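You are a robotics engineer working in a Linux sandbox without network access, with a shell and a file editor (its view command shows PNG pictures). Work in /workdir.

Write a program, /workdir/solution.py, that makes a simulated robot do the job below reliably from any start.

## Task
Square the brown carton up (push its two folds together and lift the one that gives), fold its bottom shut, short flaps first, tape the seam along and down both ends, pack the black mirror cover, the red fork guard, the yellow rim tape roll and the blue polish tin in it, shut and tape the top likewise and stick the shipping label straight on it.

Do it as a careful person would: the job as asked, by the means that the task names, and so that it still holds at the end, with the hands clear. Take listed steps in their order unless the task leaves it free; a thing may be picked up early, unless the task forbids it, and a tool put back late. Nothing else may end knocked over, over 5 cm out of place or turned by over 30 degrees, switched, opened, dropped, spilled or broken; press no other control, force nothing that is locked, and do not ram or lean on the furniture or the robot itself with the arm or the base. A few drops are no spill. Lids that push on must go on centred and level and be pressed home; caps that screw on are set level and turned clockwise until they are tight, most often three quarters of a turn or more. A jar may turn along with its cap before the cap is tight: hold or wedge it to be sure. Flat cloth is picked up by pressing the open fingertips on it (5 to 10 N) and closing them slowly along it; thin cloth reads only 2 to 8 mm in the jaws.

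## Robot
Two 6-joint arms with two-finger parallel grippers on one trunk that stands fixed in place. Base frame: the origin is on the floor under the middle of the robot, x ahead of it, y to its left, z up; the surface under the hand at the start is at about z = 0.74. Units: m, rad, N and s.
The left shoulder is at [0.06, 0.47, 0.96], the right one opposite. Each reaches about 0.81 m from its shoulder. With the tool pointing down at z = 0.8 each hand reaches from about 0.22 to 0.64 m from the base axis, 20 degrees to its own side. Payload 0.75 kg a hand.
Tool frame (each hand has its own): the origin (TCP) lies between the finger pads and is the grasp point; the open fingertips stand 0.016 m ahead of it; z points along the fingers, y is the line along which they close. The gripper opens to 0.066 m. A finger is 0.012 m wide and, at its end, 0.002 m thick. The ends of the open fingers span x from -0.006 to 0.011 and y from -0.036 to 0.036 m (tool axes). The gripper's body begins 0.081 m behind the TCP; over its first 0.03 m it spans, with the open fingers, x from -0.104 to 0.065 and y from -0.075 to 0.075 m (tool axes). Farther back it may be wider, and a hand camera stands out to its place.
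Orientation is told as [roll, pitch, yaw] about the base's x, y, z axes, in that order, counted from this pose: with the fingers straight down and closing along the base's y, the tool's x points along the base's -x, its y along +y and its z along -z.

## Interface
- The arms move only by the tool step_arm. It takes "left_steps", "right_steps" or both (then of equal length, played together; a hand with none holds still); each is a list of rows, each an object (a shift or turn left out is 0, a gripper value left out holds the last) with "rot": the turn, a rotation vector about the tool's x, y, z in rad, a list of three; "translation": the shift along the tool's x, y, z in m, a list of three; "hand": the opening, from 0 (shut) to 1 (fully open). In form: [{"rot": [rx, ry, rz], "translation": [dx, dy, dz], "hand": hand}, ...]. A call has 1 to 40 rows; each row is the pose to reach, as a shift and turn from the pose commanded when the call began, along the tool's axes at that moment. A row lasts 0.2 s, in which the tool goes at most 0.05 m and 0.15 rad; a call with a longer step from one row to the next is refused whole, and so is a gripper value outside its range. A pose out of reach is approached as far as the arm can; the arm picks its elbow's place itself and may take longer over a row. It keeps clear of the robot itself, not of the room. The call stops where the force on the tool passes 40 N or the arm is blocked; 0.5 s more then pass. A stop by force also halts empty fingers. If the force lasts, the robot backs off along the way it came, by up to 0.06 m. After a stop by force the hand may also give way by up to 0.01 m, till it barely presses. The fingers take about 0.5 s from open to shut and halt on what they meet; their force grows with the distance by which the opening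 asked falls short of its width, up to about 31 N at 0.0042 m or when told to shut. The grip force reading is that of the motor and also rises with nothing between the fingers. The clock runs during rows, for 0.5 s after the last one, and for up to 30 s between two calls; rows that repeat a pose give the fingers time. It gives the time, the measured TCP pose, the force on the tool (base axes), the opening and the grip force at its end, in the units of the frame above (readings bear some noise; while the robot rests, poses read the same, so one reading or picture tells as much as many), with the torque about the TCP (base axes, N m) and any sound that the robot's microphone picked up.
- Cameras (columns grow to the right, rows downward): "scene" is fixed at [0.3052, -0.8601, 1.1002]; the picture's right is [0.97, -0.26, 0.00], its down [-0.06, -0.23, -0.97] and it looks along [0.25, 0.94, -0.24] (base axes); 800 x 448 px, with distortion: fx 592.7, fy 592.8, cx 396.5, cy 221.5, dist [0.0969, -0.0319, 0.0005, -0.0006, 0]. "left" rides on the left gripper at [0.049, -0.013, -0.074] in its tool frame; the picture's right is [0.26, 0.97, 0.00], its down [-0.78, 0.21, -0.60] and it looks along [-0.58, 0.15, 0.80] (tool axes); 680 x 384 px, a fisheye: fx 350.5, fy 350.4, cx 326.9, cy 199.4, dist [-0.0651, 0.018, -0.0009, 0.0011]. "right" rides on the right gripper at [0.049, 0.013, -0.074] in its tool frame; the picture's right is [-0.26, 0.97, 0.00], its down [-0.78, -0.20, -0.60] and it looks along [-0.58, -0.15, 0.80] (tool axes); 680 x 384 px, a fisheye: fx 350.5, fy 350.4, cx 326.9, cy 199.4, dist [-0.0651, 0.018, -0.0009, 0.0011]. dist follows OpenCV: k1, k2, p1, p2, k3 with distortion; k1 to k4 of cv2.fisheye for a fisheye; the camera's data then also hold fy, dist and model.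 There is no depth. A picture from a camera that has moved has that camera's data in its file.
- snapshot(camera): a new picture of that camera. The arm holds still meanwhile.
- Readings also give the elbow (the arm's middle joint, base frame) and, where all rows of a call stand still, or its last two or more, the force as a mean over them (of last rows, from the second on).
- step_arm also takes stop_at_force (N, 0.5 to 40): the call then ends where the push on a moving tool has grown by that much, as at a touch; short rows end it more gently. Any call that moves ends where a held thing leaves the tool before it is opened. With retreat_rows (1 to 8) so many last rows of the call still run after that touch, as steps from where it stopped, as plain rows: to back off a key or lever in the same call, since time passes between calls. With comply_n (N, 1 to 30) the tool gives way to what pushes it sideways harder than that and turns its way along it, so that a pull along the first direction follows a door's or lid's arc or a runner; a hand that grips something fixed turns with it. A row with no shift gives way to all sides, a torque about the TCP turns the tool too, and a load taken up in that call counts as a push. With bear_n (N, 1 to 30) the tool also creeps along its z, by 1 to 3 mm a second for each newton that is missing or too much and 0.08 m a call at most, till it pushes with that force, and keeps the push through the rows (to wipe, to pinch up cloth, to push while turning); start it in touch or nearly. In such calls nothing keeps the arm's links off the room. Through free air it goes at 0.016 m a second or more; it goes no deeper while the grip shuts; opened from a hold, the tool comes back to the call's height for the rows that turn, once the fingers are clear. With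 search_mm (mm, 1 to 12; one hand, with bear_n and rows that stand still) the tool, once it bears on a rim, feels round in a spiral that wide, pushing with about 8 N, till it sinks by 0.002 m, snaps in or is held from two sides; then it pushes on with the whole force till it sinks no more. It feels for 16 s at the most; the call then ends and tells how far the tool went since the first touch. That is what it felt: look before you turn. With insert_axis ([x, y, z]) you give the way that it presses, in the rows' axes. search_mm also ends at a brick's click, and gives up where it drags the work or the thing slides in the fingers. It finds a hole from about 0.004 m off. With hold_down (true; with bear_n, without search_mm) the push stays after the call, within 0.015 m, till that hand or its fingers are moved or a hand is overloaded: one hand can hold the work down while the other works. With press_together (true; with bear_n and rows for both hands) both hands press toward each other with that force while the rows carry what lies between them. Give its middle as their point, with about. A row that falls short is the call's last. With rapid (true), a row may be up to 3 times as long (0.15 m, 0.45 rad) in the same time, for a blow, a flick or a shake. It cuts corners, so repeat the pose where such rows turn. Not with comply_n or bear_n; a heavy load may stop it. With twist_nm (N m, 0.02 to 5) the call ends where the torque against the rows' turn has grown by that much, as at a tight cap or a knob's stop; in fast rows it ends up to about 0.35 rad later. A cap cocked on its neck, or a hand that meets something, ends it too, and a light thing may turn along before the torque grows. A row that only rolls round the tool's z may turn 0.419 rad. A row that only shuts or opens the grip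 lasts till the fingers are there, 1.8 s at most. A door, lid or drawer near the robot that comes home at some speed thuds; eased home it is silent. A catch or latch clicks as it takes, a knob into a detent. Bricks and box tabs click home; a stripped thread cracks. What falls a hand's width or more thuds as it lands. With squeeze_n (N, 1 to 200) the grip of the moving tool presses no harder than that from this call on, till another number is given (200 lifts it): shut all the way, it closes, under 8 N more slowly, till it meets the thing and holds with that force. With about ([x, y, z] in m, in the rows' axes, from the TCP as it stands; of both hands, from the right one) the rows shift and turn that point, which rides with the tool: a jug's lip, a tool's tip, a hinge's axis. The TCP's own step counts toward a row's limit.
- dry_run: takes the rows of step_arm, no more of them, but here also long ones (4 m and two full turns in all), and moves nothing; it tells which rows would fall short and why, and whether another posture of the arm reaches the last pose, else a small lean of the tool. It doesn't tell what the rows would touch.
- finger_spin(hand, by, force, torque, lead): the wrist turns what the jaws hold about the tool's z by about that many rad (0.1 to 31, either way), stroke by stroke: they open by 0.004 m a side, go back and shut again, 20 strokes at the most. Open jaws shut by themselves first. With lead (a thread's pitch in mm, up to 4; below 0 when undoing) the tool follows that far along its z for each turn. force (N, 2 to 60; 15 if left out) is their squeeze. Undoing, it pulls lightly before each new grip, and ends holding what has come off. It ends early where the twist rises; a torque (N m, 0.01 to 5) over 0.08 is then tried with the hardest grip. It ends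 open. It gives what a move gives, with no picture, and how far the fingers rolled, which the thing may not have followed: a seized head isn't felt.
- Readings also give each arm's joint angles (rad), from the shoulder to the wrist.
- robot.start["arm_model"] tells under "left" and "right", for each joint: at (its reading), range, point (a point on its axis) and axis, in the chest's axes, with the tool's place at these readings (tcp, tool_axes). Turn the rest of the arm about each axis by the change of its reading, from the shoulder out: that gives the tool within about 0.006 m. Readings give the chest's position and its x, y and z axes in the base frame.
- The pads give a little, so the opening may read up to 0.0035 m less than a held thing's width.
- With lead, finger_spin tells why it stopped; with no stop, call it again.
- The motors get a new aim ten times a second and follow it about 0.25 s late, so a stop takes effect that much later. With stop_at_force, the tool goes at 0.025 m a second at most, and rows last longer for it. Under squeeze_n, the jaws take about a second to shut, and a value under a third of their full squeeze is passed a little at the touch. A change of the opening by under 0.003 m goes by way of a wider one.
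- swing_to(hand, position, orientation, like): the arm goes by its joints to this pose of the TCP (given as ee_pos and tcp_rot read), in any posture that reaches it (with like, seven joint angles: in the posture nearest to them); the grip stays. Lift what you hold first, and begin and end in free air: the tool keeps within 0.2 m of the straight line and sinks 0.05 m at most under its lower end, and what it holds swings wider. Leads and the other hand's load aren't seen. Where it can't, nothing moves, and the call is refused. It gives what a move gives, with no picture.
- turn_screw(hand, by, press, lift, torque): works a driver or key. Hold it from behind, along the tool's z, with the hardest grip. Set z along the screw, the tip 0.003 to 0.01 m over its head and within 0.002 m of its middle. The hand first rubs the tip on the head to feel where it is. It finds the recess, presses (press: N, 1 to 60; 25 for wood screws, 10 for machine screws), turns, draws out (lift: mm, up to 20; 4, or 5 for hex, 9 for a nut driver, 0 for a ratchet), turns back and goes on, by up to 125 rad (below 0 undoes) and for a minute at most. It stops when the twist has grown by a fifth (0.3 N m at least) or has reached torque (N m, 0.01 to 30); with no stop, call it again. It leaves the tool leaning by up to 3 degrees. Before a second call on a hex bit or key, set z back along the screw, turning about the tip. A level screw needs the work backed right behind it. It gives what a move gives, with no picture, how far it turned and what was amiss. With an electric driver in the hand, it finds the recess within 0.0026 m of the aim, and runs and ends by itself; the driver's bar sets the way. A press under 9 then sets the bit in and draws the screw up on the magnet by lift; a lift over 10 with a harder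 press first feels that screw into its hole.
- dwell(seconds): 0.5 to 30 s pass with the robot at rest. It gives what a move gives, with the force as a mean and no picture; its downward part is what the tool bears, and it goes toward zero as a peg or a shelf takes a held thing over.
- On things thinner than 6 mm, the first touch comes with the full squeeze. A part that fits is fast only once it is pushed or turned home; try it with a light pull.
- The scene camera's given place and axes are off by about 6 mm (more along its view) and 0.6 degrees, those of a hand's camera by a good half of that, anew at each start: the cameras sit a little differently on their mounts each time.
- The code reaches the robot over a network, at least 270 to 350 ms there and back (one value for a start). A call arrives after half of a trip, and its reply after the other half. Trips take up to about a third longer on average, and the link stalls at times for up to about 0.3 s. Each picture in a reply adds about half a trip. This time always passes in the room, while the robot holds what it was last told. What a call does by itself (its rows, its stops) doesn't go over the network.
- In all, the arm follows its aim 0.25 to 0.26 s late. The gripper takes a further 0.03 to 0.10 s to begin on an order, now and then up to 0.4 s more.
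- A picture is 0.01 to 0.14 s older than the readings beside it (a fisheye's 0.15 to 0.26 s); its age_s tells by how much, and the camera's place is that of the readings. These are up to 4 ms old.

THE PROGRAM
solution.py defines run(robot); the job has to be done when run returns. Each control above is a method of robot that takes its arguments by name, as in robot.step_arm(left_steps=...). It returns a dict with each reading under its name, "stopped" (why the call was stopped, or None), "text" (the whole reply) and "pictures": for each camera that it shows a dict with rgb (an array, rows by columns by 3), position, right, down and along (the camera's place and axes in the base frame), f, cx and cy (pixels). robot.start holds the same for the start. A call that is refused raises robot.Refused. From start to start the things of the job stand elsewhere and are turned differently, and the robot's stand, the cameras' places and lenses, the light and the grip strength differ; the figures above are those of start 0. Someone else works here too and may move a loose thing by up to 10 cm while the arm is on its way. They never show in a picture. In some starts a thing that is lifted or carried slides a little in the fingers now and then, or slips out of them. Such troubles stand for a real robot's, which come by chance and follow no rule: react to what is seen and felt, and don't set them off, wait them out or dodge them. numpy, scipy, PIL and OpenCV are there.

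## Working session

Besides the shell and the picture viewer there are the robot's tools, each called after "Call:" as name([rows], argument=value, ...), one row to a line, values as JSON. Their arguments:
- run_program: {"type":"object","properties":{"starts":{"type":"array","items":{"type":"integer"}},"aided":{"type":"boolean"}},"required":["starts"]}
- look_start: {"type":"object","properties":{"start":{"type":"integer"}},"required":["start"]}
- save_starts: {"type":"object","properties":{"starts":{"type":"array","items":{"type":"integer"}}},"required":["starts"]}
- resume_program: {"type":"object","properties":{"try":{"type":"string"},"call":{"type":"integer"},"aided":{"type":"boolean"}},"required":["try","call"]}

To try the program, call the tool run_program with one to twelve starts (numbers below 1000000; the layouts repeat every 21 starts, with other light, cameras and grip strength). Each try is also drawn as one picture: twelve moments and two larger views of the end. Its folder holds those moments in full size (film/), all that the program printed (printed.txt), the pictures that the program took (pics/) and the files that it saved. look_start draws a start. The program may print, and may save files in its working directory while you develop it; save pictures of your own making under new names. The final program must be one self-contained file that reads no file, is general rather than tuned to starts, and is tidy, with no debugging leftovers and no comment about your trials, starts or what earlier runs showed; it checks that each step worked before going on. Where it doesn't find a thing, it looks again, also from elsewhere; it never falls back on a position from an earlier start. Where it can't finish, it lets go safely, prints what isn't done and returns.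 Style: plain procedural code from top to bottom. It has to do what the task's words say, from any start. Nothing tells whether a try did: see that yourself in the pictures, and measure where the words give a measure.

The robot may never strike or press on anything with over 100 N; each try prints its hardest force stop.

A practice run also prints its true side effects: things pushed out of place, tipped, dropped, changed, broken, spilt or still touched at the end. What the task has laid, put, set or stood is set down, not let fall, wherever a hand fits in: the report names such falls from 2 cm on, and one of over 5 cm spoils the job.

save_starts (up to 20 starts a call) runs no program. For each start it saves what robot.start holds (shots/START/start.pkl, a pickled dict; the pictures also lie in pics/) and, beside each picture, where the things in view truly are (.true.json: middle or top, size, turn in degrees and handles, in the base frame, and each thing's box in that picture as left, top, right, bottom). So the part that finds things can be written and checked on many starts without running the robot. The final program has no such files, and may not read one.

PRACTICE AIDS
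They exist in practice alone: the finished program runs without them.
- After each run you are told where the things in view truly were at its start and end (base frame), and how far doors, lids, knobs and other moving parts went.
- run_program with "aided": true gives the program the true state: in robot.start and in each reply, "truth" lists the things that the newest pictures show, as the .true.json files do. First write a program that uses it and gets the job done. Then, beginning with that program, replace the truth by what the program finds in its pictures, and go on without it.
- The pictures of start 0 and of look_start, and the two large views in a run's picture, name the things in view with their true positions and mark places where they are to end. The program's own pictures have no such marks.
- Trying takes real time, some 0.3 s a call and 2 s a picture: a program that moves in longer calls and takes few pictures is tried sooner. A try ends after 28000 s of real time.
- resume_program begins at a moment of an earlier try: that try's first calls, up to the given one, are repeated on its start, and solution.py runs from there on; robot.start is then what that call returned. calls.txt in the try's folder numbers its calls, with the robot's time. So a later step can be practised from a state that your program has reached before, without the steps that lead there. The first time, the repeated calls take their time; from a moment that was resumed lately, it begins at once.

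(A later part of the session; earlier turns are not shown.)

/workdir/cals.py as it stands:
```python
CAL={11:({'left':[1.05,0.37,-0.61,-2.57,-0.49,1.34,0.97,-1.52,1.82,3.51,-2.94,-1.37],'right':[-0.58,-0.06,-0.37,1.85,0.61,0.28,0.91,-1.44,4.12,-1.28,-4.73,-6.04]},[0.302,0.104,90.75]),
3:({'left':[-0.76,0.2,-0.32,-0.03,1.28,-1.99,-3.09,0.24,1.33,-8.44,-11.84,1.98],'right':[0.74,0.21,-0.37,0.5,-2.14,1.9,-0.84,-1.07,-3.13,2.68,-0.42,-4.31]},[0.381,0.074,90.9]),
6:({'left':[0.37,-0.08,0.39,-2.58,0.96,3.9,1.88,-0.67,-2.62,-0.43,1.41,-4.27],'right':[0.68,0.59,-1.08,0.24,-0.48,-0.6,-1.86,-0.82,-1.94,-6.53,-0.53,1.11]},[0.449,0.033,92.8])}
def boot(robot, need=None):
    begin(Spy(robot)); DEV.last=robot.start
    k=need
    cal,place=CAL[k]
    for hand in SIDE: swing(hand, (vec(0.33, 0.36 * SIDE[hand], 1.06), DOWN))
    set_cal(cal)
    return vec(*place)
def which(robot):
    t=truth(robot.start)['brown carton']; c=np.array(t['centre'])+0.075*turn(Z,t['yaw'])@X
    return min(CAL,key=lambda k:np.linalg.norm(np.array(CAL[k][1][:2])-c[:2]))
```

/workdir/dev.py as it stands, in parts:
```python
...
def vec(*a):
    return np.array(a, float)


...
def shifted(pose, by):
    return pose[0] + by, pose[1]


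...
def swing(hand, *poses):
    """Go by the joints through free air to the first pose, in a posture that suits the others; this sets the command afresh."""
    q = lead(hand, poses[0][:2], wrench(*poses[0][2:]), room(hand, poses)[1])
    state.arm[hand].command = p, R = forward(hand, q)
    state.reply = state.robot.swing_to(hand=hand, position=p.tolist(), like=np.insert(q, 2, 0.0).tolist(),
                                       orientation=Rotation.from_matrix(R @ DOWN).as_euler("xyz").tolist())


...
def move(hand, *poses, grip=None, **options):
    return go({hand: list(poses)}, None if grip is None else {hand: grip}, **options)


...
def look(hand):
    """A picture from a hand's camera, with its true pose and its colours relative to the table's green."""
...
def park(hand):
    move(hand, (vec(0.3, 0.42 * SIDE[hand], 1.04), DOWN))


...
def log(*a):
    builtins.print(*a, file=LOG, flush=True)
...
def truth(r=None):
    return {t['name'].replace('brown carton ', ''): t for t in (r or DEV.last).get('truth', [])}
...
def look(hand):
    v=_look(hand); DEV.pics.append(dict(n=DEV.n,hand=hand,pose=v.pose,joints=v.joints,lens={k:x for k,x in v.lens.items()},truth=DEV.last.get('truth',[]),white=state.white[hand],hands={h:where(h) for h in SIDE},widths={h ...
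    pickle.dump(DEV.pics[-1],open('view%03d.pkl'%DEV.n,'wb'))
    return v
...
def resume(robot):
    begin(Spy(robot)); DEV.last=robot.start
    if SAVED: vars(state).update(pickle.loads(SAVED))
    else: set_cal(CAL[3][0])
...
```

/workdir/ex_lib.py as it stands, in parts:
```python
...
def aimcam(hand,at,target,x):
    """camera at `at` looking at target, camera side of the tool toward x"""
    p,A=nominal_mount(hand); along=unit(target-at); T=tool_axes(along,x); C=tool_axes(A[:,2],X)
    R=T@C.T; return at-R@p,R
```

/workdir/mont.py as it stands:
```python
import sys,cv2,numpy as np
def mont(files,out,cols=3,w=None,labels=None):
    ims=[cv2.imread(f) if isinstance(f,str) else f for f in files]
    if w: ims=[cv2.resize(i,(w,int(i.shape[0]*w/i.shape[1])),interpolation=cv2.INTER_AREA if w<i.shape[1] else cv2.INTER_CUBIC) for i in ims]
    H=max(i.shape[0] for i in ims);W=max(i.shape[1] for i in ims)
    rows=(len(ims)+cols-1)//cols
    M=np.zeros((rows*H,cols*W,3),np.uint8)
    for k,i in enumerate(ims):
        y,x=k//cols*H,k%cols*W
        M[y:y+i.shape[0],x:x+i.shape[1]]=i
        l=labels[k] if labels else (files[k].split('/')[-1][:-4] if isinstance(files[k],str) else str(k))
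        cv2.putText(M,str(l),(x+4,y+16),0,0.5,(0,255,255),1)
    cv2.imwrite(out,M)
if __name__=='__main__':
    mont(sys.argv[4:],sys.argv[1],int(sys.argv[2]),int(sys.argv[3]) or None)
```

View /workdir/tmp/m1.png

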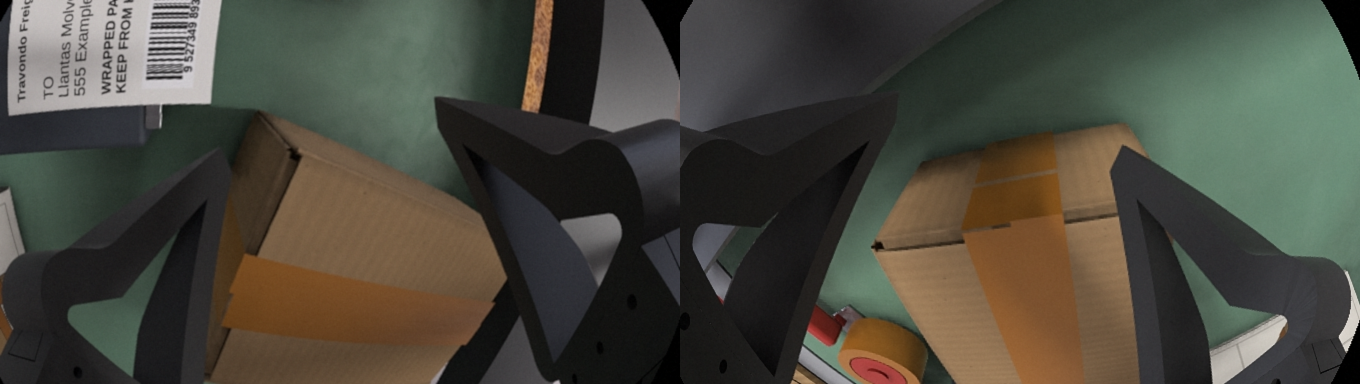

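```bash
cd /workdir
cat > exp.py <<'E'
def run(robot):
    resume(robot)
    park('right'); park('left')
    P=aimcam('left',vec(0.55,0.17,1.0),vec(0.73,0.13,0.86),Z); swing('left',P); look('left'); park('left')
    L=vec(0.49,-0.185,0.815)
    for at,x in ((L+vec(-0.02,0,0.16),-X),(L+vec(-0.08,-0.09,0.07),Z),(L+vec(0.0,-0.14,0.03),Z)):
        P=aimcam('right',at,L+0.02*X,x); swing('right',shifted(P,0.08*Z)); move('right',P); look('right'); move('right',shifted(P,0.08*Z))
    log(truth()['shipping label'],truth()['label feeder'])
E
./mk 050 436
```

```text
(no output)
```

Call:
resume_program(try="050_start3", call=436, aided=true)

```text
start 3: the program crashed; ended at 869 s after 10 calls; force stops 0; side effects: none; picture: runs/051_start3/film.png
truly, at the start (base frame, m): brown carton middle [0.38, 0.145, 0.742], turned -90.0 degrees; black mirror cover middle [0.309, 0.455, 0.755], turned -99.0 degrees; brown carton inside top [0.335, 0.145, 0.818], turned -90.0 degrees; red fork guard middle [0.476, 0.427, 0.753], turned 81.0 degrees; yellow rim tape roll middle [0.571, 0.298, 0.75], turned 113.0 degrees; blue polish tin middle [0.444, 0.308, 0.754], turned 96.0 degrees; shipping label middle [0.535, -0.185, 0.815], turned -90.0 degrees; brown carton back bottom flap middle [0.291, -0.005, 0.751], turned to 0.0 degrees (shut 90.0, open 0.0); brown carton right bottom flap middle [0.295, -0.035, 0.744], turned to -0.0 degrees (shut 90.0, open 0.0); brown carton back wall middle [0.38, -0.005, 0.751], turned to 178.0 degrees (shut 90.0, open 0.0); brown carton right wall middle [0.38, -0.035, 0.744], turned to 2.0 degrees (shut 90.0, open 0.0); brown carton front bottom flap middle [0.291, 0.145, 0.742], turned to 0.0 degrees (shut 90.0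, open 0.0); brown carton left bottom flap middle [0.295, 0.175, 0.748], turned to 0.0 degrees (shut 90.0, open 0.0); brown carton back top flap middle [0.469, -0.005, 0.751], turned to 0.0 degrees (shut 90.0, open 0.0); brown carton right top flap middle [0.465, -0.035, 0.744], turned to -0.0 degrees (shut 90.0, open 0.0); brown carton left wall middle [0.38, 0.175, 0.748], turned to 2.0 degrees (shut 90.0, open 0.0)
truly, at the end (base frame, m): brown carton middle [0.391, 0.049, 0.792], turned -20.0 degrees; shipping label middle [0.535, -0.185, 0.815], turned -90.0 degrees; brown carton right top flap middle [0.431, -0.047, 0.839], turned to 90.1 degrees (shut 90.0, open 0.0); label feeder middle [0.561, -0.185, 0.777], turned -90.0 degrees; brown carton right wall middle [0.467, -0.06, 0.792], turned to 88.8 degrees (shut 90.0, open 0.0); brown carton back top flap middle [0.355, -0.06, 0.843], turned to 90.0 degrees (shut 90.0, open 0.0); red tape gun middle [0.375, -0.284, 0.769], turned 6.0 degrees; brown carton back wall middle [0.342, -0.096, 0.792], turned to 91.2 degrees (shut 90.0, open 0.0); carton leaflet middle [0.744, 0.13, 0.873], turned -90.0 degrees; brown carton front top flap middle [0.378, 0.013, 0.843], turned to 90.3 degrees (shut 90.0, open 0.0); brown carton back bottom flap middle [0.355, -0.06, 0.742], turned to 90.0 degrees (shut 90.0, open 0.0); brown carton left top flap middle [0.302, 0.0, 0.839], turned to 90.0 degrees (shut 90.0, open 0.0); brown carton left wall middle [0.266, 0.012, 0.792], turned to 88.8 degrees (shut 90.0, open 0.0)
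truly, parts that move: brown carton back bottom flap turns from 90 (shut) to 0 (open) degrees: 0 at the start, 0 to 90 on the way, 90 at the end; brown carton right bottom flap turns from 90 (shut) to 0 (open) degrees: -0 at the start, -0 to -0 on the way, -0 at the end; brown carton back wall turns from 90 (shut) to 0 (open) degrees: 178 at the start, 91.2 to 178 on the way, 91.2 at the end; brown carton right wall turns from 90 (shut) to 0 (open) degrees: 2 at the start, 2 to 88.8 on the way, 88.8 at the end; brown carton front bottom flap turns from 90 (shut) to 0 (open) degrees: 0 at the start, 0 to 0 on the way, 0 at the end; brown carton left bottom flap turns from 90 (shut) to 0 (open) degrees: 0 at the start, 0 to 0 on the way, 0 at the end; brown carton back top flap turns from 90 (shut) to 0 (open) degrees: 0 at the start, 0 to 90.3 on the way, 90 at the end; brown carton right top flap turns from 90 (shut) to 0 (open) degrees: -0 at the start, -0 to 90.1 on the way, 90.1 at the end
Traceback (most recent call last):
  File "solution.py", line 773, in run
    P=aimcam('right',at,L+0.02*X,x); swing('right',shifted(P,0.08*Z)); move('right',P); look('right'); move('right',shifted(P,0.08*Z))
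                                     ~~~~~^^^^^^^^^^^^^^^^^^^^^^^^^^^
  File "solution.py", line 201, in swing
    state.reply = state.robot.swing_to(hand=hand, position=p.tolist(), like=np.insert(q, 2, 0.0).tolist(),
                  ~~~~~~~~~~~~~~~~~~~~^^^^^^^^^^^^^^^^^^^^^^^^^^^^^^^^^^^^^^^^^^^^^^^^^^^^^^^^^^^^^^^^^^^^
  File "solution.py", line 533, in call
    r = getattr(self.r, name)(**kw); DEV.n += 1; DEV.last = r
Refused: it found no way there; nothing moved
```

```bash
cd /workdir; cat runs/051_start3/log.txt; python3 - <<'E'
import glob,cv2,numpy as np
from mont import *
d='runs/051_start3/pics/'
mont([cv2.imread(f) for f in sorted(glob.glob(d+'*left.png'))[-1:]+sorted(glob.glob(d+'*right.png'))[-3:]],'tmp/m1.png',2,None,None)
E
```

```text
   !! #437 ['right hand out of reach, approached as far as the arm can: row 4 (row 4: joint 6 at its end (1 is at the shoulder); short by 0.004 m and 0.052 rad)']
   !! #441 ['left hand out of reach, approached as far as the arm can: row 7 (row 7: joint 4 at its end (1 is at the shoulder); short by 0.015 m and 0.122 rad)']
```

View /workdir/tmp/m1.png

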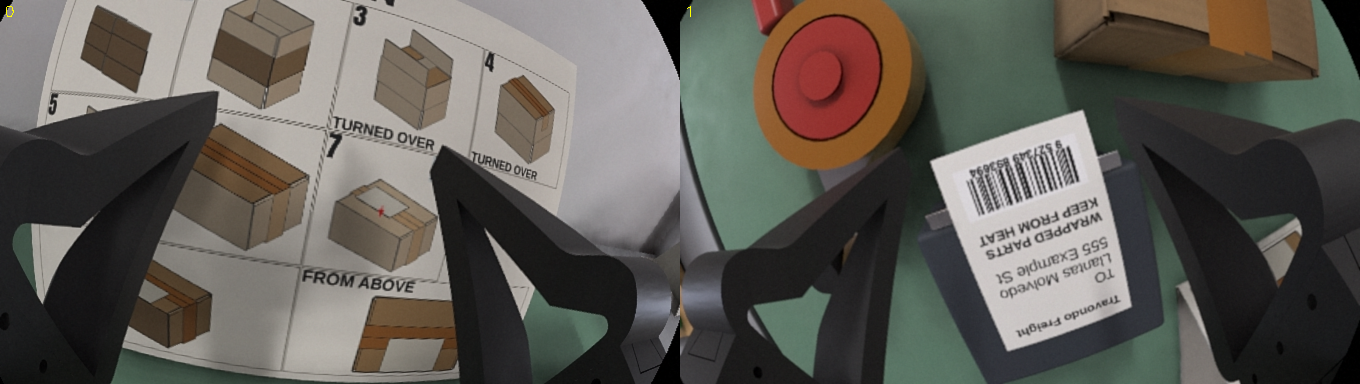

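```bash
cd /workdir; ls; cat mk; wc -l src/* ex_lib.py cals.py exp*.py
```

```text
__pycache__
cals.py
col.py
dev.py
ex_lib.py
exp.py
exp_flip.py
exp_pack.py
exp_put.py
exp_splay.py
exp_sq.py
exp_tape1.py
exp_tape2.py
exp_topflaps.py
kin.py
last.py
lay.py
lg
lib0.py
mk
mm.py
mont.py
ortho.py
pics
runs
sc.py
shots
solution.py
src
start0
t1.py
t10.py
t11.py
t12.py
t13.py
t14.py
t15.py
t2.py
t3.py
t4.py
t5.py
t6.py
t7.py
t8.py
t9.py
tmp
vis0.py
#!/bin/bash
# ./mk [run call]
cd /workdir; cat src/[a-y]*.py src/z_dev.py > dev.py; cat dev.py cals.py ex_lib.py exp.py > solution.py
if [ -n "$1" ]; then python3 - $1 $2 >> solution.py <<'PY'
import sys,glob
f=glob.glob('runs/%s*/state_%s.pkl'%tuple(sys.argv[1:3]))
print('BASE=%s'%sys.argv[2])
if f: print('SAVED=%r'%open(f[0],'rb').read())
else: print('no saved state',file=sys.stderr)
PY
fi
python3 -m py_compile solution.py
  249 src/a_base.py
  270 src/b_vision.py
   83 src/z_dev.py
  151 ex_lib.py
   13 cals.py
    8 exp.py
   13 exp_flip.py
   31 exp_pack.py
   24 exp_put.py
   16 exp_splay.py
   55 exp_sq.py
   24 exp_tape1.py
   27 exp_tape2.py
   27 exp_topflaps.py
  991 total
```

```bash
cd /workdir; cat src/a_base.py
```

```text
from types import SimpleNamespace

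import cv2
import numpy as np
from scipy.optimize import least_squares
from scipy.spatial.transform import Rotation

X, Y, Z = np.eye(3)
SIDE = {"left": 1, "right": -1}
TABLE = 0.74
DOWN = np.diag([-1.0, 1.0, -1.0])        # tool axes with the fingers straight down
JOINT_RANGE = np.array([[-3.0, 3.0], [-1.78, 1.19], [0.33, 3.07], [-3.0, 3.0], [-1.8, 2.16], [-3.0, 3.0]])
FRICTION = np.radians([0.25, 0.48, 0.47, 0.12, 0.11, 0.28])     # how far each joint trails its command
STIFFNESS = np.array([66.0, 220.0, 195.0, 45.0, 80.0, 8.0])     # N m per rad
SAG = np.array([0.0, 6.8, 6.0, 2.0, 2.0, 0.0])                  # N at the tool that each joint's servo does not carry

state = SimpleNamespace()


class Trouble(Exception):
    """A step that did not work and cannot be mended."""


# ---------------------------------------------------------------- geometry

def vec(*a):
    return np.array(a, float)


def unit(v):
    return np.asarray(v, float) / np.linalg.norm(v)


def turn(axis, degrees):
    return Rotation.from_rotvec(unit(axis) * np.radians(degrees)).as_matrix()


def rotvec(R):
    return Rotation.from_matrix(R).as_rotvec()


def from_rotvec(v):
    return Rotation.from_rotvec(v).as_matrix()


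def heading(v):
    return np.degrees(np.arctan2(v[1], v[0]))


def wrap(degrees, period=360):
    return (degrees + period / 2) % period - period / 2


def tool_axes(along, x):
    """Tool axes with the fingers along `along` and the camera's side toward `x`."""
    z = unit(along)
    y = unit(np.cross(z, x))
    return np.column_stack([np.cross(y, z), y, z])


def between(a, b, t):
    return a[0] + (b[0] - a[0]) * t, a[1] @ from_rotvec(rotvec(a[1].T @ b[1]) * t)


def placed(point, R, target):
    """The tool pose with axes R that has `point` (tool frame) at `target`."""
    return target - R @ point, R


def shifted(pose, by):
    return pose[0] + by, pose[1]


# ---------------------------------------------------------------- kinematics

def spin_z(a):
    return np.array([[np.cos(a), -np.sin(a), 0], [np.sin(a), np.cos(a), 0], [0, 0, 1]])


def spin_y(a):
    return np.array([[np.cos(a), 0, np.sin(a)], [0, 1, 0], [-np.sin(a), 0, np.cos(a)]])


def forward(hand, q):
    s = SIDE[hand]
    R = spin_z(-s * q[0]) @ spin_y(q[1])
    p = vec(0.06, 0.47 * s, 0.96) + R @ vec(0.0595, 0, 0.3)
    R = R @ spin_y(q[2])
    p = p + 0.3 * R[:, 2]
    R = R @ spin_z(-s * q[3]) @ spin_y(q[4]) @ spin_z(-s * q[5])
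    return p + 0.1997 * R[:, 2], R


def inverse(hand, pose, near=None):
    """Joint angles for a pose (the arm stretched where it is too far), wrist posture nearest to `near`."""
    p, R = pose
    s = SIDE[hand]
    w = p - 0.1997 * R[:, 2] - vec(0.06, 0.47 * s, 0.96)
    waist, out = np.arctan2(w[1], w[0]), np.hypot(w[0], w[1])
    upper, crank = np.hypot(0.0595, 0.3), np.arctan2(0.0595, 0.3)
    bend = np.arccos(np.clip((w @ w - upper ** 2 - 0.09) / (0.6 * upper), -1, 1))
    shoulder = np.arctan2(out, w[2]) - np.arctan2(0.3 * np.sin(bend), upper + 0.3 * np.cos(bend)) - crank
    M = (spin_z(waist) @ spin_y(shoulder + bend + crank)).T @ R
    q = vec(-s * waist, shoulder, bend + crank, -s * np.arctan2(M[1, 2], M[0, 2]),
            np.arccos(np.clip(M[2, 2], -1, 1)), -s * np.arctan2(M[2, 1], -M[2, 0]))
    if near is None:
        return q
    options = [q, q * vec(1, 1, 1, 1, -1, 1) + vec(0, 0, 0, np.pi, 0, np.pi)]
    options = [near + wrap(o - near, 2 * np.pi) for o in options]
    return min(options, key=lambda o: np.abs(o - near).sum())


def strain(hand, q, push):
    """How far the command must lead each joint to carry the arm and to exert this force and torque."""
    p, R = forward(hand, q)
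    moved = [forward(hand, q + 1e-5 * e) for e in np.eye(6)]
    levers = np.array([[*(a - p), *(B @ R.T)[[2, 0, 1], [1, 2, 0]]] for a, B in moved]) / 1e-5
    return (levers @ push + levers[:, 2] * SAG) / STIFFNESS


def wrench(push=()):
    """A force, or a force and a torque, as six numbers."""
    return np.r_[push, np.zeros(6)][:6]


def joint_room(q):
    """How far the joints are from their ends; below 0 the pose is out of reach."""
    return min((q - JOINT_RANGE[:, 0]).min(), (JOINT_RANGE[:, 1] - q).min())


# ---------------------------------------------------------------- motion

def read_joints(hand):
    reply = state.reply
    pose = np.array(reply[hand + "_ee_pos"]), Rotation.from_euler("xyz", reply[hand + "_tcp_rot"]).as_matrix() @ DOWN
    return inverse(hand, pose, np.delete(np.array(reply[hand + "_joint angles"]), 2))


def where(hand):
    """The true pose of a hand."""
    return forward(hand, read_joints(hand) + state.arm[hand].offset)


def aim(hand):
    """The true pose that a hand was last sent to."""
    return forward(hand, state.arm[hand].target)


def width(hand):
    return state.reply[hand + "_width"]


def begin(robot):
    state.robot, state.reply, state.white = robot, robot.start, {}
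    state.arm = {hand: SimpleNamespace(offset=np.zeros(6), mount=np.zeros(6)) for hand in SIDE}
    for hand in SIDE:
        take_stock(hand)


def take_stock(hand):
    """Take the place where the arm has come to rest as its aim and its command."""
    arm = state.arm[hand]
    arm.command = forward(hand, read_joints(hand))
    arm.target = read_joints(hand) + arm.offset
    arm.strain, arm.way, arm.push = np.zeros((3, 6))


def lead(hand, pose, push, near=None):
    """The command that brings the soft joints to a true pose, pushing with a force there."""
    arm = state.arm[hand]
    q = inverse(hand, pose, near)
    bend = strain(hand, q, push)
    arm.way = np.clip(arm.way + (q + bend - arm.target - arm.strain) / np.radians(0.12), -1, 1)
    arm.target, arm.strain, arm.push = q, bend, push
    return q + bend - arm.offset + FRICTION * arm.way


def joint_path(hand, poses, flipped):
    """Joint angles along a list of poses, begun with the wrist bent one way or the other."""
    q = inverse(hand, poses[0][:2])
    if flipped:
        q = wrap(q * vec(1, 1, 1, 1, -1, 1) + vec(0, 0, 0, np.pi, 0, np.pi), 2 * np.pi)
    path = [q]
    for a, b in zip(poses, poses[1:]):
        parts = 1 + int(np.linalg.norm(rotvec(a[1].T @ b[1])) / 0.2 + np.linalg.norm(b[0] - a[0]) / 0.06)
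        for t in np.linspace(0, 1, parts + 1)[1:]:
            path.append(inverse(hand, between(a, b, t), path[-1]))
    return path


def room(hand, poses):
    """The least room that the joints have along a list of poses, and the posture to begin it in."""
    paths = [joint_path(hand, poses, flipped) for flipped in (False, True)]
    return max(((min(0.3, *map(joint_room, path)), path[0]) for path in paths), key=lambda found: found[0])


def swing(hand, *poses):
    """Go by the joints through free air to the first pose, in a posture that suits the others; this sets the command afresh."""
    q = lead(hand, poses[0][:2], wrench(*poses[0][2:]), room(hand, poses)[1])
    state.arm[hand].command = p, R = forward(hand, q)
    state.reply = state.robot.swing_to(hand=hand, position=p.tolist(), like=np.insert(q, 2, 0.0).tolist(),
                                       orientation=Rotation.from_matrix(R @ DOWN).as_euler("xyz").tolist())


def play(commands, grip, options):
    """Send commanded poses as rows. Returns False where the robot stopped short of them."""
    for first in range(0, len(next(iter(commands.values()))), 40):
        steps = {}
        for hand, poses in commands.items():
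            p0, R0 = state.arm[hand].command
            opening = {"hand": grip[hand]} if hand in grip else {}
            steps[hand + "_steps"] = [dict(rot=rotvec(R0.T @ R).tolist(), translation=(R0.T @ (p - p0)).tolist(), **opening)
                                      for p, R in poses[first:first + 40]]
            state.arm[hand].command = poses[first:first + 40][-1]
        state.reply = state.robot.step_arm(**steps, **options)
        if state.reply["stopped"] or "out of reach" in state.reply["text"]:
            for hand in commands:
                take_stock(hand)
            return False
    return True


def go(ways, grip=None, pace=0.03, rest=0, **options):
    """Lead the hands side by side through lists of true poses, at `pace` metres a row.

    A pose may have a third member, the force with which the tool is to push there."""
    ways = {hand: [(*aim(hand), state.arm[hand].push)] + [(*pose[:2], wrench(*pose[2:])) for pose in way] for hand, way in ways.items()}
    commands = {hand: [] for hand in ways}
    for k in range(1, len(next(iter(ways.values())))):
        legs = {hand: way[k - 1:k + 1] for hand, way in ways.items()}
        rows = max(max((np.linalg.norm(b[0] - a[0]) + 0.002 * np.linalg.norm((b[2] - a[2])[:3])) / pace,
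                       np.linalg.norm(rotvec(a[1].T @ b[1])) / min(0.11, 6 * pace)) for a, b in legs.values())
        for t in np.linspace(0, 1, max(1, int(np.ceil(rows - 1e-6))) + 1)[1:]:
            steps = {hand: (commands[hand][-1] if commands[hand] else state.arm[hand].command,
                            forward(hand, lead(hand, between(a, b, t), a[2] + (b[2] - a[2]) * t, state.arm[hand].target)))
                     for hand, (a, b) in legs.items()}
            parts = 1 + int(max(max(np.linalg.norm(b[0] - a[0]) / 0.048, np.linalg.norm(rotvec(a[1].T @ b[1])) / 0.145)
                                for a, b in steps.values()))
            for hand, (a, b) in steps.items():
                commands[hand] += [between(a, b, (i + 1) / parts) for i in range(parts)]
    return play({hand: poses + poses[-1:] * rest for hand, poses in commands.items()}, grip or {}, options)


def move(hand, *poses, grip=None, **options):
    return go({hand: list(poses)}, None if grip is None else {hand: grip}, **options)


def set_grip(hand, opening, **options):
    return play({hand: [state.arm[hand].command]}, {hand: opening}, options)
```

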